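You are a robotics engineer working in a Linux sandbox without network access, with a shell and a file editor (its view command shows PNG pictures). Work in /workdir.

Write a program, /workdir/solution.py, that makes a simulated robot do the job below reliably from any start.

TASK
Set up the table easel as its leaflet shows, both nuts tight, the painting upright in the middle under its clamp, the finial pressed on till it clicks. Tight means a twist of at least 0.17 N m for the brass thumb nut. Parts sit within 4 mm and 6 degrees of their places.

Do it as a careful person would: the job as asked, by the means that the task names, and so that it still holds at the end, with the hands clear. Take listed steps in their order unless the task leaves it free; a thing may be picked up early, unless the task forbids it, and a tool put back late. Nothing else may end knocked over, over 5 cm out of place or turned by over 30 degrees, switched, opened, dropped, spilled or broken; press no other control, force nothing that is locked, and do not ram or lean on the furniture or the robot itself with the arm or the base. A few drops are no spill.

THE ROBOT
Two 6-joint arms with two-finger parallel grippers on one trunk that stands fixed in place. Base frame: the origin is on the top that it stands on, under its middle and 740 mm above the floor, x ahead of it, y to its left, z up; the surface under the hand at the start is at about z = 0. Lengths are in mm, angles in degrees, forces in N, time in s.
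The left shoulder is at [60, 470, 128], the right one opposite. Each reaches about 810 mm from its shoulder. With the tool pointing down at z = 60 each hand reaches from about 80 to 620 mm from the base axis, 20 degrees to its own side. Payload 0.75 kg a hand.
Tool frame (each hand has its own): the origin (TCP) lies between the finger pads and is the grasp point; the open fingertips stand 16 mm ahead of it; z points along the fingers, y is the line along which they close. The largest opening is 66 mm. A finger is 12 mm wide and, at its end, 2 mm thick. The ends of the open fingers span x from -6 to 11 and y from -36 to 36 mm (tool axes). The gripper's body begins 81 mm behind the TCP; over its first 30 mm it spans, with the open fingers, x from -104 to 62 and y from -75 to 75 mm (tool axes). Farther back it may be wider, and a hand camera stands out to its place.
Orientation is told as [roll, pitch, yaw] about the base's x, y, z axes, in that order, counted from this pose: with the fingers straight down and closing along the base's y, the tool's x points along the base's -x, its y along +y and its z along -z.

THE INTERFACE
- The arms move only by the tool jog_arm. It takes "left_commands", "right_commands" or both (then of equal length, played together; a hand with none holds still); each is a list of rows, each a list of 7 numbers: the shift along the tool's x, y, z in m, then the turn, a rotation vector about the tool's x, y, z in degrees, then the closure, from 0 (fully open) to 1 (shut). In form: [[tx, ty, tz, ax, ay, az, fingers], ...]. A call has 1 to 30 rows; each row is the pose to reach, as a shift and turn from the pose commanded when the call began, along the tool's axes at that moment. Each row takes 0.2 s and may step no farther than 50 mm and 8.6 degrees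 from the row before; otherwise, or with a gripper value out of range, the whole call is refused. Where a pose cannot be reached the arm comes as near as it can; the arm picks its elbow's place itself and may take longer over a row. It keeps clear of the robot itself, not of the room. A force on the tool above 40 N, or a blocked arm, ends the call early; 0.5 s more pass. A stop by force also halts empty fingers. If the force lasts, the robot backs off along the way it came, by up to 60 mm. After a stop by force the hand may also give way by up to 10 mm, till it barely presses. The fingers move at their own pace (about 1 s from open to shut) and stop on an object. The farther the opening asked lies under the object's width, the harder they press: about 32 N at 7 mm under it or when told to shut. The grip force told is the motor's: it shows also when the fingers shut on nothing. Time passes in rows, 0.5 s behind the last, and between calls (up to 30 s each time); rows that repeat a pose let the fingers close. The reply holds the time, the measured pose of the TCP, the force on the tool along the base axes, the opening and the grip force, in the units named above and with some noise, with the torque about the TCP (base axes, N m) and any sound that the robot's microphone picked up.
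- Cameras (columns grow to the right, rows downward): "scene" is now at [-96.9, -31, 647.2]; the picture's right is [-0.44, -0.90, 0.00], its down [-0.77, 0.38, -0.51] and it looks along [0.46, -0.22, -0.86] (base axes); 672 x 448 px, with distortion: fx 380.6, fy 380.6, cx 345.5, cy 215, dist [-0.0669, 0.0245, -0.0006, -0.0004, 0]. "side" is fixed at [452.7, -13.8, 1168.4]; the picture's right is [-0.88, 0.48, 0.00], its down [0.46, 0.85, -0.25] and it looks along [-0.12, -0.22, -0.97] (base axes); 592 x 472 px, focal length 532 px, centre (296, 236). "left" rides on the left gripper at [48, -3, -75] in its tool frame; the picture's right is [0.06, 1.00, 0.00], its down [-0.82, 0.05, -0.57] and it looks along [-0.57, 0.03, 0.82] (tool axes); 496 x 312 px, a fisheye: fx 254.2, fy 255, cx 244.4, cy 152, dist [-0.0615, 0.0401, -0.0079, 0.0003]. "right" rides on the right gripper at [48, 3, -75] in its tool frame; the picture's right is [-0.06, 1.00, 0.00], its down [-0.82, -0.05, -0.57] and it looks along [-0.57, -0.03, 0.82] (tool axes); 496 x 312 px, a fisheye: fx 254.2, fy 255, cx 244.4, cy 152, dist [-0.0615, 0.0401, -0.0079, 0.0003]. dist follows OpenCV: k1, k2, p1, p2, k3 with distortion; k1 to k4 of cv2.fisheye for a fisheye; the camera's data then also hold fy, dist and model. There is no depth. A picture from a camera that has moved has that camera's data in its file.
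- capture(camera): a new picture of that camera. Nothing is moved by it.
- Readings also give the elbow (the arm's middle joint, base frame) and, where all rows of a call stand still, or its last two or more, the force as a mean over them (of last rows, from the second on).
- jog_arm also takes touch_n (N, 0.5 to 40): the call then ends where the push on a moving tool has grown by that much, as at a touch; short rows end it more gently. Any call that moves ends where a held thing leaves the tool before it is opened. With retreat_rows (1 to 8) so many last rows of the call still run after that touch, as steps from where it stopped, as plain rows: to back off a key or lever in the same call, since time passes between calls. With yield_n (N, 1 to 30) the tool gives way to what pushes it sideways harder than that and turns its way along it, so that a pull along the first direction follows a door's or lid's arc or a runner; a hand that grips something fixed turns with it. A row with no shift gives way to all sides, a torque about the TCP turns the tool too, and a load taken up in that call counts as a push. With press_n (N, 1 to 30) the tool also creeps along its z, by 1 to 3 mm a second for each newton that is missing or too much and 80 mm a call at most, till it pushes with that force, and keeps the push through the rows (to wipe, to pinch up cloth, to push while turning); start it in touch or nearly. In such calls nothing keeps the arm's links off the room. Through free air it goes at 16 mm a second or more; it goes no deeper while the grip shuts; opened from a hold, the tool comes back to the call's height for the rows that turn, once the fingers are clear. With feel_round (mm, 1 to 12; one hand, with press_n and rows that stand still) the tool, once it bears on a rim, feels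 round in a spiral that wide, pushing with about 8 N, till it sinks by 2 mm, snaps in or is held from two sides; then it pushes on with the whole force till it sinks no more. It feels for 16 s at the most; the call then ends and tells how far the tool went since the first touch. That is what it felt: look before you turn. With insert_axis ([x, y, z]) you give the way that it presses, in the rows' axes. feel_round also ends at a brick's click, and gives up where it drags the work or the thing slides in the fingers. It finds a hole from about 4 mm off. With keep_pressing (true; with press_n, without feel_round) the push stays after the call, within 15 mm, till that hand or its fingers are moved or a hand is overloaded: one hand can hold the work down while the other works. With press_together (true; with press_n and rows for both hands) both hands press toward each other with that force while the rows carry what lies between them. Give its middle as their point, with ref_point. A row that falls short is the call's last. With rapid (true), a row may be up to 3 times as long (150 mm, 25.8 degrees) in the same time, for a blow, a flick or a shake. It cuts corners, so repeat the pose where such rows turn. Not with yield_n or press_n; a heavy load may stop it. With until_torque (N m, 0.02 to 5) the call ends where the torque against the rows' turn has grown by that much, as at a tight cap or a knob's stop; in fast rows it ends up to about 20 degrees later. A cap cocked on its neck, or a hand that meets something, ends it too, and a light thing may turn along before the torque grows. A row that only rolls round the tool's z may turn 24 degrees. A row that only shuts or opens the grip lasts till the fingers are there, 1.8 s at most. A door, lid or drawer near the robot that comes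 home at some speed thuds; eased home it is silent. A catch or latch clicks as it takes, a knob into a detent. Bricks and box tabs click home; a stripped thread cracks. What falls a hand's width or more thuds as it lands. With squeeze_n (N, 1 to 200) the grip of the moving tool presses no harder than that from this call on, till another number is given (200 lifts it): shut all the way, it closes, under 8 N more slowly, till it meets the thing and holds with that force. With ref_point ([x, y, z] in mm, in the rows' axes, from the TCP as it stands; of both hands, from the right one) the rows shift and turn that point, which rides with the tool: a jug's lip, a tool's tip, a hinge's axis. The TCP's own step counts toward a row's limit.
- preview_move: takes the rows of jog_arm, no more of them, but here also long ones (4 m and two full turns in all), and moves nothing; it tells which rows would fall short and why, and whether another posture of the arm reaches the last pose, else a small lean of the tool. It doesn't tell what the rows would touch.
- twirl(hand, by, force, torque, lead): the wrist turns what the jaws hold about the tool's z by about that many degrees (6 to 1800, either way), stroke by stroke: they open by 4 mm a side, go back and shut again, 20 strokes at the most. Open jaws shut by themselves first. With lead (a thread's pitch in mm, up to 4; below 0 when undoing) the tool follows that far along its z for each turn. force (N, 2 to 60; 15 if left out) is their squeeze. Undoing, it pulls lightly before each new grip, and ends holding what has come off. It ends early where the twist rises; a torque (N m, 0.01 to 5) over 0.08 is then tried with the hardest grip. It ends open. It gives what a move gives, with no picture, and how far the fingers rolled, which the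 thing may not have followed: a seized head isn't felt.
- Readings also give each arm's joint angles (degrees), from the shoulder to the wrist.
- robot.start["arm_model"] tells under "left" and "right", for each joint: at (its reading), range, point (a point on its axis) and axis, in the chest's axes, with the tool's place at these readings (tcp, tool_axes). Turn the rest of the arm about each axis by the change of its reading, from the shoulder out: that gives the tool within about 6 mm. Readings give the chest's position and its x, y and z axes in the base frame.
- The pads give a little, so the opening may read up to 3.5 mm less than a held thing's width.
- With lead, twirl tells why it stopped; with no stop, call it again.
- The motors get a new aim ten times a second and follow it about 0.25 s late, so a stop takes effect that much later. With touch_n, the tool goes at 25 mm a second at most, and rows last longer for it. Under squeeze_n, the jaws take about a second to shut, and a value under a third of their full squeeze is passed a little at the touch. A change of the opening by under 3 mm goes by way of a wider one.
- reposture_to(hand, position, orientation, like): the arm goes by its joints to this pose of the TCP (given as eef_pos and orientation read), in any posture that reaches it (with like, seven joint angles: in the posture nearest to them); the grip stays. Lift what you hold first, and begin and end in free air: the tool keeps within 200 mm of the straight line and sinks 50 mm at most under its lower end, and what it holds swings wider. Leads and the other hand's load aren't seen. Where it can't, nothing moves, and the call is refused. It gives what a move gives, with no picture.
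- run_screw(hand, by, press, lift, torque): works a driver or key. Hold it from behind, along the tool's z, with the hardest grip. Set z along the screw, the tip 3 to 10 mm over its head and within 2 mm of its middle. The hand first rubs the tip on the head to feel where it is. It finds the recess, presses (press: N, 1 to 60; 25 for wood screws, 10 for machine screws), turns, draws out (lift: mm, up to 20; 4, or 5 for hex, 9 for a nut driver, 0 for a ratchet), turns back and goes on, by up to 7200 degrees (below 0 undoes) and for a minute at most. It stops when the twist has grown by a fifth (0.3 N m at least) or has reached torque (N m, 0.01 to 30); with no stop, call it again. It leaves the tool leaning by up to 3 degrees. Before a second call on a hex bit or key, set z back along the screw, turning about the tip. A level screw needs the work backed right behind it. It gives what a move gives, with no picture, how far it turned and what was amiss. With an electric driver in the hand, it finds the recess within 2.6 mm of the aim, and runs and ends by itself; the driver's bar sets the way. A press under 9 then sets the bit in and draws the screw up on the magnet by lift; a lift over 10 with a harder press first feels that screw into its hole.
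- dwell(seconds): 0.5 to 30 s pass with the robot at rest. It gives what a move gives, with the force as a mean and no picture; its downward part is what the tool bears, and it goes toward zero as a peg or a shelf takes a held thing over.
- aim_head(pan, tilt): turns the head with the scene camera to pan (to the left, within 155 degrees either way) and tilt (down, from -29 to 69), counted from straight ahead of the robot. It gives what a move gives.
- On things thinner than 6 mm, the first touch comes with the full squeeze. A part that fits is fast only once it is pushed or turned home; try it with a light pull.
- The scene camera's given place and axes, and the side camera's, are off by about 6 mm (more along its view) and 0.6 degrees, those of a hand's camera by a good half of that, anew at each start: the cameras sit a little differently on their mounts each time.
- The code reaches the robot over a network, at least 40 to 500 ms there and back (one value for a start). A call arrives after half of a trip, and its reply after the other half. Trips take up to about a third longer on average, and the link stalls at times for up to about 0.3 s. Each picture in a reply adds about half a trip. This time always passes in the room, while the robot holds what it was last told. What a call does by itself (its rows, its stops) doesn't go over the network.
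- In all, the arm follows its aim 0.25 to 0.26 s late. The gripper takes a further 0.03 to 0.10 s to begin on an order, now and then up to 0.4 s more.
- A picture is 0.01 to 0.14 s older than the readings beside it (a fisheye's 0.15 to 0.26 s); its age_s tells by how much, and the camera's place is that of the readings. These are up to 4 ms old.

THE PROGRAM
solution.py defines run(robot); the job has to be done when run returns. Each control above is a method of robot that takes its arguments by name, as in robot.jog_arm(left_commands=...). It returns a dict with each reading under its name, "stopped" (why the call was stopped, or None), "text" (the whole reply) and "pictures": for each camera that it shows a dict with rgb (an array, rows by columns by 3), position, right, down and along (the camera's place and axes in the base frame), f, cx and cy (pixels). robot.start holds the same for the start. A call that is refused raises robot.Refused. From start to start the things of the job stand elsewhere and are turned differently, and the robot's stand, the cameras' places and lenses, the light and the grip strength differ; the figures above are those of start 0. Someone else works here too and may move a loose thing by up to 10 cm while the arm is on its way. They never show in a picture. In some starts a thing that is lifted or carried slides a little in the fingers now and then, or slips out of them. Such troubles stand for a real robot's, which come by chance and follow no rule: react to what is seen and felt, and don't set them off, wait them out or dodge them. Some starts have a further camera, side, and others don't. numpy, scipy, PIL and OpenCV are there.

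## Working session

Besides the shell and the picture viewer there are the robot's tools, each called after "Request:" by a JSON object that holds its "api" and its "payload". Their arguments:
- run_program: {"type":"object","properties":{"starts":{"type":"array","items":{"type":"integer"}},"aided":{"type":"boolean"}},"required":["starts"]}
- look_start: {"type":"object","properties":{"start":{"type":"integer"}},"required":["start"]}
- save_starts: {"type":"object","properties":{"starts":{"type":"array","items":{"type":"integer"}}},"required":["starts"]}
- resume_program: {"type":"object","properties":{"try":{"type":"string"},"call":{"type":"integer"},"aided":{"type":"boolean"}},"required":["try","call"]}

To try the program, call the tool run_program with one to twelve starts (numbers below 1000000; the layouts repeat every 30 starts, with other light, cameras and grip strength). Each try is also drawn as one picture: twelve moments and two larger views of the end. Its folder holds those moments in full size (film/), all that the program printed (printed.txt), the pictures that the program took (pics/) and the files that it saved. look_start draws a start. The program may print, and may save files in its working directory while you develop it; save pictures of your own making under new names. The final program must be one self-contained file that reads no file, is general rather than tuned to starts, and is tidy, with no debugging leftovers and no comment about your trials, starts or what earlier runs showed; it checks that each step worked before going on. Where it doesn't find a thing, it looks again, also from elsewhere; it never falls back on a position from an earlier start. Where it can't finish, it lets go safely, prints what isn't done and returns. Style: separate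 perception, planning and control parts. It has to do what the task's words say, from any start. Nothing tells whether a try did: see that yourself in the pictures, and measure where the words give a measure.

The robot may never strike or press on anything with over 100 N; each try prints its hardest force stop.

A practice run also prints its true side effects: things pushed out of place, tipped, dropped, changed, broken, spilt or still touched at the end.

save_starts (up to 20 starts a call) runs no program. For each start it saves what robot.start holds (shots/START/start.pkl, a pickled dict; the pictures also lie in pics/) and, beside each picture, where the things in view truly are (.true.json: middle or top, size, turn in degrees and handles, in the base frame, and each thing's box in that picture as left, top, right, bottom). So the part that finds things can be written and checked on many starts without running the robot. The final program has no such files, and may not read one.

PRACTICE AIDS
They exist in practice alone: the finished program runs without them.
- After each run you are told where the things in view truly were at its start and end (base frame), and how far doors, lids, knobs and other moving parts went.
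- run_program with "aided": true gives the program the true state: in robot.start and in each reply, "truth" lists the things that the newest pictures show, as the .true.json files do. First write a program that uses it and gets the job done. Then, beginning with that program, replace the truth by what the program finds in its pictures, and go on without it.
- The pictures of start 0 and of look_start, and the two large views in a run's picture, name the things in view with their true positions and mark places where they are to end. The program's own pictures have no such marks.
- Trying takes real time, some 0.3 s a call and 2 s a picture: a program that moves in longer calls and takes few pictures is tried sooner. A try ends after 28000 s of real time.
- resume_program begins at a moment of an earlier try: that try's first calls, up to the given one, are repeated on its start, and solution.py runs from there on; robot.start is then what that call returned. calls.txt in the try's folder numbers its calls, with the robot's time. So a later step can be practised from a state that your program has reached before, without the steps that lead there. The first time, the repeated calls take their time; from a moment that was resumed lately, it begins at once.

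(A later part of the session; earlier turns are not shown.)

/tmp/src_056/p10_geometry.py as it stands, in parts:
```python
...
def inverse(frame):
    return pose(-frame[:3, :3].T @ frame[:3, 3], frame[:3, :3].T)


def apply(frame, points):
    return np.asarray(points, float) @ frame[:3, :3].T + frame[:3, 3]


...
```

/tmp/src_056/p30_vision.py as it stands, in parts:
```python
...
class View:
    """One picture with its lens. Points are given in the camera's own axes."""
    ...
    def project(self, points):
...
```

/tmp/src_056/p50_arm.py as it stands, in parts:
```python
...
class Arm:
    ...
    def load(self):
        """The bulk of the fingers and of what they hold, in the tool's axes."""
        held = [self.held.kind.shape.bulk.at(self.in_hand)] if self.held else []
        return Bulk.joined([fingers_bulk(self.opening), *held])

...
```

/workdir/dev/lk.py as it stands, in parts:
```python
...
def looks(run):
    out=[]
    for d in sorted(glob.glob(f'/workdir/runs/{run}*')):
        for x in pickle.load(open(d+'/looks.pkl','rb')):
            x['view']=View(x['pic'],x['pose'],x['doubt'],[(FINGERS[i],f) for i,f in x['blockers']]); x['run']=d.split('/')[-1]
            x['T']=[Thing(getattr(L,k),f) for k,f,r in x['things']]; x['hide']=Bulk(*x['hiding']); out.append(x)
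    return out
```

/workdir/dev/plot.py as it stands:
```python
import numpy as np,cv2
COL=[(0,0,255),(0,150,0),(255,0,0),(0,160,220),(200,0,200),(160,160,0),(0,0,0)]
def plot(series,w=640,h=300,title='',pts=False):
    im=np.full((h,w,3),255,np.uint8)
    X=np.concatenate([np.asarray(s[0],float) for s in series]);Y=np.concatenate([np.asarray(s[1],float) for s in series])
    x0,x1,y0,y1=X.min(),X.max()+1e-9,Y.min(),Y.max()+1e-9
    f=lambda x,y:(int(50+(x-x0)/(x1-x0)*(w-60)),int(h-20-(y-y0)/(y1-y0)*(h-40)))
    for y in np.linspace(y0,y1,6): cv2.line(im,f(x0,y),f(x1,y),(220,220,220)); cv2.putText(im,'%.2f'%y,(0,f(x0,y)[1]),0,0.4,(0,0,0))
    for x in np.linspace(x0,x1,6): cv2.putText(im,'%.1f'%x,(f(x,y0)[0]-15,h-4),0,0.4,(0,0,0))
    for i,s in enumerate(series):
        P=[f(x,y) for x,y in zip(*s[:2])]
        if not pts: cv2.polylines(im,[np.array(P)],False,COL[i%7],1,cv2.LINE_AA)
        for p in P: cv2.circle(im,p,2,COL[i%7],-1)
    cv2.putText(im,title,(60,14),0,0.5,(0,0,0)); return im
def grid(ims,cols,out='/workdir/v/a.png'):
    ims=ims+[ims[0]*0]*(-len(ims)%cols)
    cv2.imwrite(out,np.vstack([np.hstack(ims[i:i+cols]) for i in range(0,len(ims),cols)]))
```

```bash
cd /workdir && cat src/p60_fitter.py
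```

```text
# ----------------------------------------------------------------------------
# Control: picking parts up and fitting them
# ----------------------------------------------------------------------------
SEARCH_SPIRAL = [0.42 * np.sqrt(max(count - 1, 0)) * np.array([np.cos(2.4 * count), np.sin(2.4 * count)])
                 for count in range(24)]
RUB = 5.0
# The wrist's angles at the start and the end of a stroke on a nut.
STROKE = (-160, 135)
# Twists (N m) as they are read: the least that a nut has to stand, and the one at which the turning ends.
TIGHT, TIGHT_ENOUGH = 0.22, 0.28
# How far a part may have sunk and pivoted in the fingers, the likeliest first.
SLIPS = [(0, 0), (7, 0), (14, 0), (21, 0), (-6, 0), *itertools.product((0, -6, 8), (10, -10)), (0, 20), (0, -20)]


def pivoted(in_hand, angle):
    return pose(PINCH) @ spin(Y, angle) @ pose(-PINCH) @ in_hand


class Fitter(Scout):
    """Handles the parts with the arm in use; place is where the part in question was last."""

    def __init__(self, robot):
        super().__init__(robot)
        self.place = np.zeros(3)

    def fetch(self, step):
        """Gets a part for the step into a hand; on the way, it or another one may have to be put aside."""
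        sighted = None
        for _ in range(20):
            plan = choose_work(self.arms, self.room, step)
            if plan is NO_PLAN:
                break
            arm, self.place = self.use(plan.side), plan.thing.frame[:3, 3]
            try:
                if plan.spot is None:
                    self.take_over(arm)
                if sighted != (arm, plan.thing):
                    arm.set_opening(plan.opening)
                    self.go(arm, Planner(arm, self.room, plan.thing).first_look(plan))
                    self.sight(arm, plan.thing)
                    sighted = arm, plan.thing
                    continue
                above = self.grip(arm, plan)
            except FellShort as setback:
                self.report(setback)
                continue
            arm.move(moved(arm.tool, 8 * unit((above - arm.tool)[:3, 3])), pace=4, is_free=False)
            arm.move(above, pace=8)
            if plan.spot is None:
                return
            self.set_down(arm, plan.spot)
            sighted = None
        raise Setback("no grasp was found")

    def grip(self, arm, plan):
        """Takes hold of a part; tells the pose above it that the hand came from."""
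        thing, in_part = plan.thing, inverse(plan.thing.frame) @ plan.tool
        thing.failed_picks.append(plan.tool)
        arm.set_opening(plan.opening)
        self.go(arm, posture(arm.side, clear_above(thing, plan.tool)))
        self.sight(arm, thing, is_near=True)
        tool = thing.frame @ in_part
        above = clear_above(thing, tool)
        if not arm.may_reach(above, tool):
            raise FellShort("the robot keeps its hand off the %s" % thing.kind.name)
        unloaded = arm.force
        arm.move(above, moved(tool, 5 * unit((above - tool)[:3, 3])), pace=9)
        if np.linalg.norm(arm.miss(tool)[:3]) < 14 or (arm.force - unloaded)[2] < 4:
            arm.settle(tool, tolerance=0.9, pace=4)
        miss = arm.miss(tool)
        if np.hypot(*miss[:2]) > 3 or abs(miss[2]) > 5.5:
            arm.move(above, is_free=False)
            raise Setback("the fingers didn't get down to the %s" % thing.kind.name)
        in_hand, arm.width = inverse(arm.tool) @ thing.frame, plan.grasp.width
        arm.open_to(0)
        if not arm.has_hold:
            arm.open_to(plan.opening)
            arm.move(above)
            raise Setback("the fingers didn't close on the %s" % thing.kind.name)
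        thing.failed_picks.clear()
        thing.holder = thing.step and thing.holder
        arm.hold(thing, shift(y=-apply(in_hand @ in_part, PINCH)[1]) @ in_hand)
        return above

    def let_go(self, arm, clear=HOVER):
        """Opens the fingers and draws them off the part, by so much at least."""
        thing, arm.held = arm.held, None
        start, up = arm.tool, way_up(thing.frame)
        arm.set_opening(opening_for(arm.width, RELEASE_PLAY))
        arm.follow([arm.joints] * 3, is_free=False)
        arm.move(moved(start, up * max(clear, clear_height(thing.kind, arm.in_hand, up @ thing.frame[:3, :3]))), pace=9)

    def set_down(self, arm, spot):
        """Puts the held part on the table, or into a hole of the rack."""
        thing, step = arm.held, on_table(arm.held.kind, spot)
        like, _ = self.seating(arm, step, spot)
        self.go(arm, posture(arm.side, raised(spot, step.entry + HOVER) @ like @ inverse(arm.in_hand)))
        with contextlib.suppress(Setback):
            self.measure_held(arm, arm.look())
        arm.settle(raised(spot, step.entry + 8) @ like, arm.in_hand, tolerance=0.8)
        if not is_hole(spot):
            arm.move(raised(spot, -1.5) @ like @ inverse(arm.in_hand), pace=3, is_free=False)
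        elif not self.slide(arm, step, spot @ like, -1.5):
            raise Setback("the %s doesn't go into the rack" % thing.kind.name)
        if thing.frame[2, 3] > spot[2, 3] + 4.5:
            raise Setback("the %s doesn't come down on the table" % thing.kind.name)
        self.let_go(arm)
        thing.frame = at_rest(spot) @ like
        if is_hole(spot):
            thing.holder, thing.is_rough = self.room.of_kind(RACK)[0], True
            self.look_down(arm, spot[:3, 3])

    def lay_down(self, arm):
        """Brings the held part down on the open table however it sits in the fingers, and sees how it comes to lie."""
        thing, tool = arm.held, Planner(arm, self.room).touchdown()
        if tool is None:
            raise Setback("no room was found for the %s" % thing.kind.name)
        self.go(arm, posture(arm.side, moved(tool, HOVER * Z)))
        arm.move(tool, pace=4, is_free=False)
        self.let_go(arm)
        self.room.lose(thing)
        self.look_down(arm, thing.middle * (1, 1, 0))

    def measure_held(self, arm, view):
        """Finds how the part really sits in the fingers: about as it was taken, or else it has slipped.
        A long one may also pivot between them little by little."""
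        def fit_about(frame, doubt, tries):
            others = [thing for thing in self.easel.values() if thing is not arm.held]
            doubt = carried(doubt, pose(-PINCH) @ inverse(arm.tool) @ frame)
            return locate(view, arm.held.kind, frame, doubt, others, tries, rides_along=True)

        firm = fit_about(arm.tool @ arm.as_taken, GRIP, 2)
        down = -Z + arm.tool[2, 1] * arm.tool[:3, 1]
        fits = []
        for sunk, pivot in SLIPS:
            if len(fits) < 2 or max(fit.share for fit in (firm, *fits)) < 0.62:
                fits.append(fit_about(moved(arm.tool @ pivoted(arm.in_hand, pivot), sunk * down), SLIP, 4))
        slipped = max(fits, key=lambda fit: fit.evidence)
        has_slipped = slipped.evidence > firm.evidence + 0.2 * slipped.count + 3
        fit = slipped if has_slipped else firm
        if fit.share < 0.45:
            raise Setback("the %s wasn't seen in the fingers" % arm.held.kind.name)
        arm.held.frame, arm.in_hand = fit.frame, inverse(arm.tool) @ fit.frame
        if has_slipped:
            arm.as_taken = arm.in_hand
        elif arm.held.kind.shape.radius > 50:
            arm.as_taken = pivoted(arm.as_taken, to_twist(arm.in_hand @ inverse(arm.as_taken))[4])

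    def measure(self, arm, step, doubt):
        """Measures the held part, the base and the parts that guide the held one in one picture."""
        view, base = arm.look(), self.easel["base"]
        self.measure_held(arm, view)
        shows_base = self.room.measure_base(view, STEADY) or (base.is_rough and self.room.measure_base(view, NUDGED))
        if base.is_rough:
            raise Setback("the easel isn't where it was seen")
        guides = [self.easel[name] for name, _ in step.gates if name != "base"]
        self.room.measure_guides(view, guides, doubt, shows_base)

    def seating(self, arm, step, seat, near=None):
        """The like turn in which the held part goes on its seat, and the height to let go at."""
        for slack in (0, -3):
            choice = Planner(arm, self.room, slack=slack).seating(step, seat, arm.in_hand, arm.width, near)
            if choice.label is not None:
                return choice.label
        raise Setback("the %s can't be seated as it is held" % step.name)

    def bring(self, arm, step):
        """Takes the held part to just above where it goes on; tells the step for its turn, and where to let go."""
        seat = seat_for(step, self.easel)
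        like, release = self.seating(arm, step, seat)
        self.go(arm, Planner(arm, self.room).lookout(step, seat @ like, self.easel))
        self.measure(arm, step, PLAY)
        seat = seat_for(step, self.easel)
        like, release = self.seating(arm, step, seat, near=arm.tool)
        frames = (seat @ shift(z=step.entry + height) @ like for height in (HOVER, 7))
        arm.move(*(frame @ inverse(arm.in_hand) for frame in frames), pace=10)
        return step._replace(place=step.place @ like), release

    def peck(self, arm, step, index, line):
        """Pushes the held part lightly at a gate; tells how far aside of the line it went in, None if it didn't."""
        below, inside = (mouth_frame(step, index, height) for height in (PECK_BELOW, PECK_INSIDE))
        unloaded = arm.force
        if arm.push(line, PECK_BELOW, below)[2] > -1.8 and (arm.force - unloaded) @ line[:3, 2] > 6:
            return None
        height = arm.push(line, PECK_INSIDE, inside)[2]
        if height > -1.8:
            return None
        if height > -3.5:
            arm.push(line, PECK_INSIDE - 2, inside)
        self.measure_held(arm, arm.look())
        miss = arm.miss(line, arm.in_hand @ inside)
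        return miss[:2] if miss[2] < -3.5 else None

    def rub(self, arm, step, pressed):
        """From a pose of the tool in which the held part bears on a post, draws it to and fro in a zigzag: the post
        follows only as far as its play goes. Tells whether the step has such a post."""
        if not any(self.easel[name].kind is POST for name, _ in step.gates):
            return False
        base = self.easel["base"].frame
        upright = step.place[0, 3] - (inverse(base) @ pressed @ arm.in_hand)[0, 3]
        ways = np.interp(np.arange(1, 19), (0, 5, 14, 18), (0, upright + RUB, upright - RUB, 0))
        zigzag = ((base @ BEAM)[:3, :3] @ (way, (-1) ** (count // 2), 0) for count, way in enumerate(ways))
        arm.move(*(moved(pressed, offset) for offset in zigzag), pressed, pace=5, is_free=False)
        return True

    def pass_gate(self, arm, step, index):
        """Feels the held part into a close fit; tells how far aside of the gate it went in."""
        above, below = (mouth_frame(step, index, height) for height in (PECK_ABOVE, PECK_BELOW))
        for aside in SEARCH_SPIRAL:
            line = gate_frame(step, index, self.easel) @ shift(*aside)
            arm.settle(line @ shift(z=PECK_ABOVE), arm.in_hand @ above, tolerance=0.6, pace=5)
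            miss = self.peck(arm, step, index, line)
            if miss is None and self.rub(arm, step, line @ shift(z=PECK_BELOW) @ inverse(arm.in_hand @ below)):
                miss = self.peck(arm, step, index, line)
            if miss is not None:
                return aside + miss / 2
            arm.push(line, PECK_ABOVE + 1, above, pace=4)
            self.measure(arm, step, PLAY / 9)
        raise Setback("the %s doesn't go in" % step.name)

    def slide(self, arm, step, line, bottom):
        """Slides the held part down a line's z to a height; where it binds, it is rubbed on, or else lifted and tried
        a little aside. Tells whether it got there."""
        for count, aside in enumerate(SEARCH_SPIRAL[1:7]):
            if count:
                arm.push(line, arm.miss(line, arm.in_hand)[2] + 3)
                self.measure_held(arm, arm.look())
            height = aim = arm.miss(line, arm.in_hand)[2]
            while height < aim + 3.5 and aim > bottom:
                aim = max(min(height, aim) - 9, bottom)
                height = arm.push(line @ shift(*aside), aim, pace=3)[2]
                if height > max(aim + 3.5, bottom + 4.5):
                    aim = height - 4.5
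                    if self.rub(arm, step, line @ shift(*aside, aim) @ inverse(arm.in_hand)):
                        height = arm.miss(line, arm.in_hand)[2]
            if height < bottom + 4.5:
                return True
        return False

    def pass_gates(self, arm, step):
        """Takes the held part through its gates; tells the line along which it has gone in."""
        aside = np.zeros(2)
        for index, (_, point) in enumerate(step.gates):
            seat, height = seat_for(step, self.easel), apply(inverse(step.place), point)[2]
            is_far = arm.miss(seat, arm.in_hand)[2] > height + 15
            if is_far and not self.slide(arm, step, seat @ shift(*aside), height + 8):
                raise Setback("the %s binds on its way down" % step.name)
            aside = self.pass_gate(arm, step, index) / len(step.gates)
        return seat_for(step, self.easel) @ shift(0 if step.kind is PAINTING else aside[0], aside[1])

    def lower(self, arm, step, line, release):
        """Takes the held part, which is through its gates, down to the height to let go at or as far as it goes."""
        if step.kind is PAINTING:
            arm.settle(line @ shift(z=2), arm.in_hand, tolerance=0.7, pace=3)
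        self.slide(arm, step, line @ step.snug, release or -2.5)
        self.measure_held(arm, arm.look())
        miss = arm.miss(line, arm.in_hand)
        deepest_gate = min(apply(inverse(step.place), point)[2] for _, point in step.gates)
        if np.hypot(*miss[:2]) > 9 or miss[2] > deepest_gate - 2.5 or np.hypot(*miss[3:5]) > 8:
            raise Setback("the %s has slid in the fingers instead of going in" % step.name)

    def press_on(self, arm, line):
        """Pushes the held finial down its dowel, a little harder each time, till it clicks."""
        for height in (1, -2, -4, -6, -8, -10):
            if not arm.has_clicked:
                arm.push(line, height)
        if not arm.has_clicked:
            self.room.detach(arm.held)
            raise Setback("the finial doesn't click")

    def regrip(self, arm, nut):
        """Lets go of a nut on its stud, winds the wrist back and takes the nut anew."""
        arm.held = None
        arm.open_to(opening_for(arm.width, RELEASE_PLAY))
        arm.roll(STROKE[0] - arm.joints[5], until_torque=0.25)
        fit = locate(arm.look(), NUT, nut.frame, spreads(1.5, 1.5, 1.5, 1, 1, 0.1), self.room.others(nut))
        seat = seat_for(nut.step, self.easel)
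        across, back, height = apply(inverse(seat), fit.frame[:3, 3])
        if fit.share < 0.4 or np.hypot(across, back) > 7:
            raise Setback("the nut has left its stud")
        nut.frame = seat @ shift(across, back, max(height, 0))
        upright = turn(np.degrees(np.cross(arm.tool[:3, 2], -seat[:3, 2]))) @ arm.tool[:3, :3]
        arm.settle(pose(apply(nut.frame, 21 * Z), upright), tolerance=0.6, pace=4)
        arm.open_to(0)
        arm.hold(nut, inverse(arm.tool) @ nut.frame)

    def tighten(self, arm):
        """Turns a nut that has begun to bear a little further; tells whether it stood against a firm twist."""
        twists = []
        while len(twists) < 10 and sum(twist > TIGHT_ENOUGH for twist in twists) < 2:
            arm.roll(3)
            twists.append(arm.twist)
        arm.roll(-2)
        return sorted(twists)[-2] > TIGHT

    def screw_on(self, arm):
        """Runs the held nut down its stud, stroke by stroke, till it is tight."""
        nut = arm.held
        for _ in range(20):
            try:
                arm.roll(STROKE[1] - arm.joints[5], until_torque=0.15)
            except Interrupted:
                if arm.has_hold and self.tighten(arm):
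                    return
            self.regrip(arm, nut)
        raise Setback("the nut doesn't come tight")

    def fasten(self, arm, line):
        """Presses the finial on, or screws a nut tight if the wrist can turn it about its own axis."""
        thing = arm.held
        is_on_axis = np.hypot(*apply(arm.in_hand, 10 * Z)[:2]) < 2 and angle_between(arm.in_hand[:3, 2], -Z) < 6
        if thing.kind is FINIAL:
            self.press_on(arm, line)
            thing.is_fast = True
        elif thing.kind is NUT and is_on_axis:
            self.screw_on(arm)
            thing.is_fast = True

    def put_on(self, arm, step):
        """Fits the held part to the easel, and lets go of it."""
        thing, arm.heard = arm.held, ""
        step, release = self.bring(arm, step)
        line = self.pass_gates(arm, step)
        if step.kind not in FASTENERS:
            self.lower(arm, step, line, release)
        self.room.attach(thing, step)
        self.fasten(arm, line)
        self.let_go(arm, step.entry + HOVER - release)

    def reseat(self, arm, thing):
        """Takes a part on the easel anew, and brings it the rest of its way."""
        step, seat, inspected = thing.step, seat_for(thing.step, self.easel), thing.frame
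        planner = Planner(arm, self.room, thing, play=RELEASE_PLAY)
        plan = planner.transfer(thing, step, seat, dearest=0 if thing.kind is NUT else SURE_GRASP)
        if plan is NO_PLAN:
            raise Setback("no grasp was found")
        self.grip(arm, plan)
        like, release = self.seating(arm, step, seat, near=arm.tool)
        if step.kind is PAINTING:
            arm.hold(thing, inverse(arm.tool) @ inspected)
            self.lower(arm, step, seat, release)
        elif step.kind not in FASTENERS:
            self.slide(arm, step, seat @ like @ step.snug, release or -2.5)
        self.fasten(arm, seat @ like)
        self.let_go(arm)
```

```bash
cd /workdir && cat src/p70_job.py
```

```text
# ----------------------------------------------------------------------------
# Control: the job, step by step, and what is done after a setback
# ----------------------------------------------------------------------------
ATTEMPTS = 8


class Job(Fitter):
    def __init__(self, robot):
        super().__init__(robot)
        self.done, self.retried = [], None

    def persist(self, action, remedy=None):
        """Carries out an action, after each setback anew with a remedy before it; tells whether it succeeded."""
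        for attempt in range(ATTEMPTS):
            try:
                if attempt and remedy:
                    remedy()
                action()
                return True
            except (Setback, self.robot.Refused, ArithmeticError, ValueError) as setback:
                self.report(setback)
        return False

    def mount(self, step):
        """Puts a step's part on the easel, unless it is there, and sees that it sits as it should."""
        if step.name not in self.easel:
            if not self.arm.held:
                self.fetch(step)
            self.put_on(self.arm, step)
        thing = self.easel[step.name]
        self.place = thing.frame[:3, 3]
        for _ in range(3):
            if self.inspect(self.arm, thing):
                self.done.append(step.name)
                return
            self.reseat(self.arm, thing)
        raise Setback("the %s doesn't come down to its seat" % step.name)

    def check_hold(self, step):
        """Lets go of a part that is on the easel, and notes where one was lost that has left the fingers."""
        arm, thing = self.arm, self.arm.held
        arm.open_to(0)
        if thing.step:
            self.let_go(arm)
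        elif not arm.has_hold:
            arm.held, self.place = None, thing.frame[:3, 3]
            off_seat = apply(inverse(seat_for(step, self.easel)), self.place)
            if thing.kind is step.kind and np.hypot(*off_seat[:2]) < 10 and off_seat[2] < step.entry + 10:
                self.room.attach(thing, step)
            else:
                self.room.lose(thing)

    def withdraw(self, step):
        """Draws the hand up into free air; at the easel, the way that the step's part goes in."""
        arm = self.arm
        is_at_easel = arm.load.at(arm.tool).gap(Bulk.joined(thing.bulk for thing in self.easel.values())) < 8
        up = seat_for(step, self.easel)[:3, 2] if is_at_easel else Z
        for _ in range(14):
            load = arm.load.at(arm.tool)
            if min(load.gap(Planner(arm, self.room).obstacles), load.lowest()) > 8:
                return
            is_cramped = arm.leeway(arm.joints, arm.opening) < 5
            outward = unit((arm.tool[:3, 3] - SHOULDER[arm.side]) * (1, 1, 0)) * is_cramped
            arm.move(moved(arm.tool, 14 * up + 7 * outward), pace=4, is_free=False)

    def put_aside(self):
        """Sets the held part down wherever that is easiest."""
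        arm, planner = self.arm, Planner(self.arm, self.room)
        spots = spots_for(planner, self.room, arm.held)
        costs = [planner.seating(on_table(arm.held.kind, spot), spot, arm.in_hand, arm.width).cost for spot in spots]
        if min(costs, default=np.inf) < np.inf:
            self.set_down(arm, spots[int(np.argmin(costs))])
        else:
            self.lay_down(arm)

    def recover(self, step):
        """Gets to a known state after a setback. A part that is still held gets one more try, then is taken anew."""
        arm, base = self.arm, self.easel["base"]
        if arm.held:
            self.check_hold(step)
        self.withdraw(step)
        if base.is_rough:
            self.look_down(arm, base.frame[:3, 3])
        if arm.held and arm.held.kind is step.kind and arm.held is not self.retried:
            self.retried = arm.held
        elif arm.held:
            self.retried = None
            self.put_aside()
        elif step.name not in self.easel:
            self.look_for(step.kind, self.place)

    def build(self):
        """Goes through the leaflet's steps, as long as each part gets onto the easel."""
        self.raise_arms()
        if self.persist(self.survey):
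            for step in STEPS:
                self.persist(functools.partial(self.mount, step), functools.partial(self.recover, step))
                if step.name not in self.easel:
                    self.persist(functools.partial(self.give_up, step))
                    return

    def give_up(self, step):
        """Leaves the hand in use empty and in free air."""
        if self.arm.held:
            self.check_hold(step)
        self.withdraw(step)
        if self.arm.held:
            self.put_aside()

    def clear_hands(self):
        for arm in self.arms.values():
            self.park(arm)


def run(robot):
    job = Job(robot)
    job.build()
    job.persist(job.clear_hands)
    undone = [step.name for step in STEPS if step.name not in job.done]
    print("Not done: " + ", ".join(undone) if undone else "The easel is set up.")
```

```bash
cd /workdir && grep -n "" runs/056_start623/log.txt | awk -F'[][ ]' '{print}' | sed -n '/^[0-9]*:\[22[0-9] /,$p' | cut -d: -f2- | cut -c1-170 | head -150
```

```text
[222 390s]    fit base 0.96/207 [-0.2 -0.2 -0.1  0.   0.  -0.3]
[222 390s]    fit head rail 0.94/218 [-0.4 -0.1 -0.2 -1.2 -0.   0.3]
[222 390s]  SEATED -0.36 0.05 -0.21
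[222 390s] == checkpoint 6
[222 390s] STEP 6 left nut
[222 390s]  work nut [ 343. -471.   -0.] right cost 2.87 tilt 0 w 23.5 open 41.5 
[224 398s]    fit nut 0.75/60 [ 2.1 -0.1  0.2  0.  -0.  -0. ]
[224 398s]   confirm nut True colour 1.00 [ 345. -471.] 0
[224 398s]  work nut [ 345. -471.    0.] right cost 1.74 tilt 0 w 23.5 open 41.5 
[226 401s]    fit nut 0.78/60 [ 0.  -0.1  0.   0.  -0.  -0. ]
[226 401s]   confirm nut True colour 0.88 [ 345. -471.] 0
[230 406s]  picked 21.9 q [ -0.   2. 132.  -0.  46. -38.]
[233 413s]    reply jog_arm heard: thud / stopped in row 11 (right hand): the held thing left the tool; the commanded pose is now the measured one
[233 413s] SETBACK stopped in row 11 (right hand): the held thing left the tool; the commanded pose is now the measured one
[237 419s]    fit dipper 0.85/91 [ 5.1 -6.5 -0.  -0.  -0.   0. ]
[237 419s]   confirm dipper True colour 1.00 [ 406. -459.] 0
[237 419s]    fit finial 0.50/18 [ 3.1  1.  -0.   0.  -0.   0. ]
[237 419s]   confirm finial True colour 0.98 [ 431. -317.] 0
[237 419s]    fit dipper 0.85/91 [ 0. -0. -0. -0. -0.  0.]
[237 419s]    fit finial 0.50/18 [ 0.  0. -0.  0.  0.  0.]
[237 419s]   find nut 1.71 [ 423. -414.   -0.] 0 up [0. 0. 1.]
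[237 419s]   find nut 1.57 [ 426. -420.   12.] -150 up [-0.  1. -0.]
[237 419s]   find nut 1.68 [ 423. -414.   14.] 0 up [ 0.  0. -1.]
[237 419s]  work nut [ 207. -471.   -0.] right cost 3.86 tilt 28 w 23.5 open 41.5 
[239 427s]   find nut 1.74 [ 209. -473.   -0.] 0 up [0. 0. 1.]
[239 427s]   find nut 1.19 [ 205. -462.   12.] 16 up [-0.  1.  0.]
[239 427s]   find nut 1.33 [ 209. -473.   14.] 0 up [ 0. -0. -1.]
[239 427s]    fit nut 0.78/59 [-0.  -0.  -0.2  0.  -0.   0. ]
[239 427s]   confirm nut True colour 0.98 [ 209. -473.] 0
[239 427s]  work nut [ 209. -473.   -0.] right cost 2.6 tilt 28 w 23.5 open 41.5 
[241 430s]    fit nut 0.89/55 [ 0.2 -0.1 -0.1 -0.  -0.   0. ]
[241 430s]   confirm nut True colour 0.98 [ 209. -473.] 0
[245 435s]  picked 22.9 q [  3.  -0. 141.  -3.  67.  -3.]
[249 444s]    fit nut 0.81/50 [ 0.6 -0.2 -0.1 -0.5  0.  -0.1]
[249 444s]    fit nut 0.81/50 [ 0.6 -0.2  0.  -0.5  0.1 -0.1]
[249 444s]    fit nut 0.84/51 [ 0.6 -0.4  4.6 -0.6 -1.8 -0.1]
[249 444s]    fit base 0.94/190 [-0.3 -0.3  0.2 -0.   0.   0.3]
[249 444s]    fit post 0.78/39 [-0.2  0.2  0.   0.3  0.2 -0.2]
[250 448s]  brought; release 0.0 q [ 43.   8.  89.  31.  79. 115.]
[253 452s]      push -4.0 -> [-0.2 -0.2 -3.1] F [ 1.  2. -1.]
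[254 454s]      push -6.5 -> [ 0.2 -0.2 -5.7] F [-0.  0.  2.]
[255 454s]    fit nut 0.96/48 [ 0.2 -0.  -0.1 -0.1  0.3 -0. ]
[255 454s]    fit nut 0.95/52 [-1.  -0.  -0.  -0.4  3.1  0.1]
[255 454s]    fit nut 0.96/50 [-0.5 -0.1  5.8 -0.1  0.7  0. ]
[259 462s]    fit base 0.97/118 [ 0.6 -0.2 -0.4 -0.   0.  -0.2]
[259 462s]    fit nut 0.69/56 [-0.2  0.1  6.5 -0.3 -0.7 -0. ]
[259 462s]  SEATED -0.25 0.12 6.55
[261 466s]    fit nut 0.79/62 [-0.3 -0.1  0.  -0.2  1.   0.2]
[261 466s]   confirm nut True colour 1.00 [ 289. -109.] -82
[265 471s]  picked 22.3 q [53. 19. 72.  8. 97. 76.]
[269 477s]    fit nut 0.65/51 [ 0.3 -0.6  0.5  0.1  0.1 -0. ]
[271 480s]   regrip [-0.1 -0.4  6.8]
[275 489s]    fit nut 0.71/56 [ 0.5 -0.1 -0.9  0.  -0.1  0. ]
[277 492s]   regrip [-0.5 -0.6  6.2]
[281 500s]    fit nut 0.68/54 [ 0.2  0.  -0.6  0.2  0.1  0. ]
[285 506s]   regrip [-0.1 -0.4  5.4]
[289 514s]    fit nut 0.73/57 [-0.1 -0.2 -0.9  0.1 -0.1  0. ]
[291 516s]   regrip [ 0.2 -0.6  4.6]
[295 525s]    fit nut 0.75/60 [-0.1 -0.2 -1.  -0.1 -0.2  0. ]
[297 528s]   regrip [-0.2 -0.8  3.3]
[301 536s]    fit nut 0.78/62 [ 0.5  0.3 -0.9 -0.2 -0.   0. ]
[303 539s]   regrip [-0.6 -0.6  2.5]
[307 547s]    fit nut 0.78/61 [-0.1 -0.2 -1.2 -0.1 -0.2  0. ]
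[311 552s]   regrip [-0.6 -0.3  2.2]
[315 561s]    fit nut 0.78/61 [-0.2 -0.2 -1.6  0.  -0.2 -0. ]
[317 564s]   regrip [ 0.1 -0.5  1.3]
[318 565s]    reply jog_arm stopped in row 5 (right hand): the torque grew by the amount asked; the commanded pose is now the measured one
[319 566s]   twist 0.02 -83.36
[320 567s]   twist 0.17 -80.89
[321 568s]   twist 0.20 -78.22
[322 569s]   twist 0.28 -75.58
[323 570s]   twist 0.31 -72.6
[324 571s]   twist 0.36 -69.89
[325 572s]   twist 0.06 -70.42
[330 579s]    fit base 0.92/170 [-0.9  0.6  0.2  0.   0.   0.1]
[330 579s]    fit nut 0.81/65 [ 0.1 -1.   0.6  0.4 -0.1 -0. ]
[330 579s]  SEATED 0.1 -1.07 0.55
[330 579s] == checkpoint 7
[330 579s] STEP 7 right nut
[330 579s] SETBACK no grasp was found
[332 599s]    fit base 0.96/194 [ 0.8 -0.5 -0.5  0.1 -0.  -0.2]
[332 599s]   confirm base True colour 1.00 [ 251. -166.] -81
[332 599s]    fit rack 0.95/114 [ 1.5 -2.5  0.2 -0.  -0.  -0.1]
[332 599s]   confirm rack True colour 0.60 [ 244. -355.] -93
[332 599s]  work nut [ 423. -414.   14.] right cost 32.88 tilt -140 w 23.5 open 32.5 relay [ 420. -233.   12.]
[334 618s]   find nut 1.71 [ 424. -414.   -0.] 0 up [0. 0. 1.]
[334 618s]   find nut 1.37 [ 431. -419.   12.] -133 up [-0.  1. -0.]
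[334 618s]   find nut 1.58 [ 424. -415.   14.] 0 up [ 0.  0. -1.]
[334 618s]    fit nut 0.77/60 [-0.  -0.1 -0.2  0.  -0.   0. ]
[334 618s]   confirm nut True colour 0.97 [ 424. -414.] 0
[334 618s]  work nut [ 424. -414.   -0.] right cost 2.88 tilt 0 w 23.5 open 41.5 
[336 625s]    fit nut 0.53/42 [ 1.1 -2.  -0.5 -0.   0.  -0. ]
[336 625s]   confirm nut True colour 0.87 [ 425. -416.] 0
[340 630s]  picked 22.4 q [  9.  15. 113.  -0.  52. -81.]
[344 637s]    fit nut 0.68/46 [ 0.  -0.4 -0.6 -0.9 -0.2  0. ]
[344 637s]    fit nut 0.77/49 [ 0.1  0.7 -2.8 -0.6  0.  -0. ]
[344 637s]    fit nut 0.73/45 [ 0.2  1.3  3.1 -0.2 -0.1 -0.1]
[344 637s]    fit base 0.78/101 [ 0.   0.4 -0.3  0.1 -0.  -0. ]
[344 637s]    fit post 0.70/23 [-0.2  0.2  0.  -0.2  0.2  0.1]
[345 640s]  brought; release 0.0 q [ 43.   7.  87.   7.  95. -56.]
[350 647s]      push -4.0 -> [-0.5  0.3 -4.2] F [3. 2. 2.]
[351 648s]      push -6.5 -> [-0.6 -0.4 -8.4] F [ 0.  2. -1.]
[352 648s]    fit nut 0.51/35 [ 0.1  0.3  0.2  1.4 -0.5  0. ]
[352 648s]    fit nut 0.77/48 [ 0.1  1.4 -2.5  0.5 -0.  -0. ]
[352 648s]    fit nut 0.73/46 [ 0.3  2.1  3.3  0.9 -0.1 -0.1]
[352 648s]    SLIPPED [-1.  -0.1  3.1  0.2  0.4  0. ]
[356 656s]    fit nut 0.54/44 [-1.3 -1.6 -2.3  0.1  0.1 -0. ]
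[358 660s]   regrip [0.3 0.2 0. ]
[362 668s]    fit nut 0.54/43 [-0.1 -0.8 -2.3 -0.1  0.   0. ]
[365 672s]   regrip [ 0.1 -0.1  0. ]
[369 680s]    fit nut 0.50/39 [ 0.4  0.2 -1.3  0.2  0.2 -0. ]
[371 684s]   regrip [ 0.2  0.3 -0. ]
[375 692s]    fit nut 0.56/44 [ 0.1 -0.3 -1.9 -0.1 -0.1  0. ]
[377 695s]   regrip [0.3 0.2 0. ]
[381 703s]    fit nut 0.47/37 [ 0.1  0.2 -1.7 -0.2 -0.  -0. ]
[383 706s]   regrip [0.5 0.3 0. ]
[387 714s]    fit nut 0.66/52 [-0.2 -0.3 -2.1 -0.  -0.2  0. ]
[389 717s]   regrip [0.4 0.2 0. ]
[393 725s]    fit nut 0.54/41 [ 0.5  0.4 -1.8 -0.2  0.2 -0. ]
[396 730s]   regrip [0.6 0.8 0. ]
[400 738s]    fit nut 0.51/40 [-0.1 -0.4 -0.2  0.  -0.   0. ]
[402 741s]   regrip [0.9 0.8 0.3]
[406 749s]    fit nut 0.51/40 [ 0.8 -0.4 -2.   0.   0.1 -0. ]
[408 752s]   regrip [ 1.1  0.8 -0. ]
[412 760s]    fit nut 0.54/43 [-0.1 -0.1 -1.7 -0.   0.1  0. ]
[414 763s]   regrip [1.  1.3 0. ]
[418 771s]    fit nut 0.59/47 [-0.7 -0.3 -1.7  0.1  0.1  0. ]
[420 774s]   regrip [0.9 0.7 0. ]
[424 782s]    fit nut 0.48/38 [ 0.3  0.4 -1.5 -0.  -0.  -0. ]
[426 785s]   regrip [0.8 0.7 0. ]
[430 794s]    fit nut 0.49/38 [-0.1  0.2 -2.1 -0.4  0.  -0. ]
[432 797s]   regrip [0.7 0.8 0. ]
[436 805s]    fit nut 0.55/42 [-0.2  0.1 -1.5 -0.2  0.   0. ]
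[438 808s]   regrip [0.9 0.6 0. ]
[442 816s]    fit nut 0.59/46 [-0.3  0.2 -2.  -0.1  0.   0. ]
[445 820s]   regrip [0.6 0.3 0. ]
[449 828s]    fit nut 0.53/41 [-0.2 -0.3 -1.4 -0.1  0.1  0. ]
[451 831s]   regrip [1.  0.7 0. ]
[455 839s]    fit nut 0.62/48 [-0.3 -0.5 -2.  -0.1 -0.   0. ]
[457 842s]   regrip [0.7 0.6 0. ]
[461 850s]    fit nut 0.49/39 [ 0.4 -0.1 -1.8 -0.1  0.1 -0. ]
[463 853s]   regrip [1. 1. 0.]
[467 862s]    fit nut 0.54/43 [-0.4  0.  -1.6  0.1  0.1  0. ]
[469 864s]   regrip [1.  1.1 0. ]
[473 873s]    fit nut 0.53/41 [ 0.  -0.  -1.6 -0.2  0.2  0. ]
[475 876s]   regrip [1.  1.7 0. ]
[475 876s] SETBACK the nut doesn't come tight
[480 886s]    fit base 0.97/160 [-0.2  0.2  0.1  0.   0.  -0.1]
[480 886s]    fit nut 0.69/38 [ 0.   1.4 -3.7 -0.5  1.1  0. ]
[480 886s]  SEATED 0.14 1.47 -3.75
```

```bash
cd /workdir && sed -n '/^\[480 /,$p' runs/056_start623/log.txt | grep -v "regrip\|fit nut" | cut -c1-170 | head -70; cat dev/dx.py | head -30; ls runs/056_start623 | head -5
```

```text
[480 886s]    fit base 0.97/160 [-0.2  0.2  0.1  0.   0.  -0.1]
[480 886s]  SEATED 0.14 1.47 -3.75
[482 891s]   confirm nut True colour 0.91 [ 304. -209.] 9
[486 896s]  picked 22.5 q [ 43.   9.  87.   6.  97. -71.]
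[519 956s] SETBACK the nut has left its stud
[523 965s]    fit base 0.98/164 [ 0.   0.   0.3  0.   0.  -0.1]
[523 965s]  SEATED 0.11 0.04 -4.39
[525 970s]   confirm nut True colour 0.84 [ 304. -211.] 8
[529 976s]  picked 22.1 q [ 46.   8.  88.   2.  95. -69.]
[631 1161s] SETBACK the nut has left its stud
[635 1171s]    fit base 0.98/163 [-0.2  0.4  0.3  0.   0.   0.1]
[635 1171s]  SEATED -0.47 -0.6 -4.39
[637 1176s]   confirm nut True colour 0.99 [ 305. -209.] 10
[641 1181s]  picked 23.3 q [ 42.   3.  95.   8.  86. -58.]
[645 1191s] SETBACK the nut has left its stud
[649 1200s]    fit base 0.44/80 [22.3 12.4 -0.1  0.  -0.1  2.3]
[651 1206s]    fit base 0.21/71 [-5.2 12.8  0.1  0.   0.  -4.2]
[653 1211s]    fit base 0.38/81 [17.8 17.6  0.   0.  -0.1  6.8]
[655 1217s]    fit base 0.31/67 [14.6 -1.2 -0.2 -0.  -0.1 14. ]
[657 1222s]    fit base 0.45/84 [15.  18.2 -0.6  0.1 -0.1  8.1]
[657 1222s] Traceback (most recent call last):
  File "/workdir/dev/wrap.py", line 124, in steps
    st=STEPS[i]; job.persist(functools.partial(job.mount,st),functools.partial(job.recover,st))
                 ~~~~~~~~~~~^^^^^^^^^^^^^^^^^^^^^^^^^^^^^^^^^^^^^^^^^^^^^^^^^^^^^^^^^^^^^^^^^^^
  File "/workdir/src/p70_job.py", line 18, in persist
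    action()
    ~~~~~~^^
  File "/workdir/dev/wrap.py", line 64, in mount
    m0_(j,st)
    ~~~^^^^^^
  File "/workdir/src/p70_job.py", line 33, in mount
    if self.inspect(self.arm, thing):
       ~~~~~~~~~~~~^^^^^^^^^^^^^^^^^
  File "/workdir/src/p55_scout.py", line 185, in inspect
    raise Setback("the %s isn't seen on the easel" % thing.step.name)
                                                     ^^^^^^^^^^^^^^^
AttributeError: 'NoneType' object has no attribute 'name'

import pickle,cv2,sys,glob,numpy as np
# dx.py cols scale RUN:n[:x,y,w,h] ...   (pN = plain picture)
cols=int(sys.argv[1]); k=float(sys.argv[2]); ims=[]
for a in sys.argv[3:]:
    r,n,*c=a.split(':'); run=glob.glob(f'/workdir/runs/{r}*')[0]
    if n[0]=='p':
        pic=next(f['pic'] for f in pickle.load(open(run+'/fits.pkl','rb'))+pickle.load(open(run+'/looks.pkl','rb')) if f['n']==int(n[1:])); im=np.asarray(pic['rgb'])[:,:,::-1]
        im=cv2.resize(im[::-1,::-1] if pic.get('model')=='fisheye' else im,None,fx=2,fy=2,interpolation=cv2.INTER_CUBIC)
    elif n[0]=='f': im=cv2.imread(f'{run}/film.png') if n=='f' else cv2.imread(sorted(glob.glob(f'{run}/film/*'))[int(n[1:])])
    else: im=cv2.imread(f'{run}/dbg_{int(n):03d}.jpg')
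    if c: x,y,w,h=map(int,c[0].split(',')); im=im[y:y+h,x:x+w]
    im=cv2.resize(im,None,fx=k,fy=k,interpolation=cv2.INTER_CUBIC if k>1 else cv2.INTER_AREA) if not ims else cv2.resize(im,ims[0].shape[1::-1],interpolation=cv2.INTER_CUBIC if im.shape[0]<ims[0].shape[0] else cv2.INTER_AREA)
    cv2.putText(im,r[-3:]+':'+n,(5,18),0,0.6,(0,0,255),2); ims.append(im)
ims+=[ims[0]*0]*(-len(ims)%cols)
cv2.imwrite('/workdir/v/a.png',np.vstack([np.hstack(ims[i:i+cols]) for i in range(0,len(ims),cols)]))
calls.txt
ck_0.pkl
ck_1.pkl
ck_2.pkl
ck_3.pkl
```

```bash
cd /workdir && cat > dev/crop.py <<'EOF'
import sys; sys.path.insert(0,'/workdir/dev')
from lib import *
import pickle,cv2
# usage: crop.py size scale RUN:n:x,y,z ...
size,scale=int(sys.argv[1]),int(sys.argv[2]); ims=[]; cache={}
for a in sys.argv[3:]:
    run,n,p=a.split(':'); p=np.array(list(map(float,p.split(','))))
    if run not in cache: cache[run]={l['n']:l for l in pickle.load(open(f'/workdir/runs/{run}/looks.pkl','rb'))}
    l=cache[run][int(n)]; v=View(l['pic'],l['pose'],l['doubt'],[])
    u=v.project(apply(inverse(v.pose),p))
    im=cv2.resize(cv2.getRectSubPix((255*(v.rgb[:,:,::-1]/255)**.8).astype(np.uint8),(size,size),tuple(map(float,u))),None,fx=scale,fy=scale,interpolation=cv2.INTER_CUBIC)[::-1,::-1].copy()
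    cv2.putText(im,n,(3,14),0,.5,(0,0,255)); ims.append(im)
k=max(1,1300//(size*scale)); ims+=[ims[0]*0]*(-len(ims)%k if len(ims)>k else 0)
cv2.imwrite('/workdir/v/a.png',np.vstack([np.hstack(ims[i:i+k]) for i in range(0,len(ims),k)]))
EOF
R=056_start623; python3 dev/crop.py 70 3 $R:224:345,-471,10 $R:226:345,-471,10 $R:237:424,-414,10 $R:334:424,-414,10 $R:336:424,-414,10 $R:241:209,-473,10
```

```text
(no output)
```

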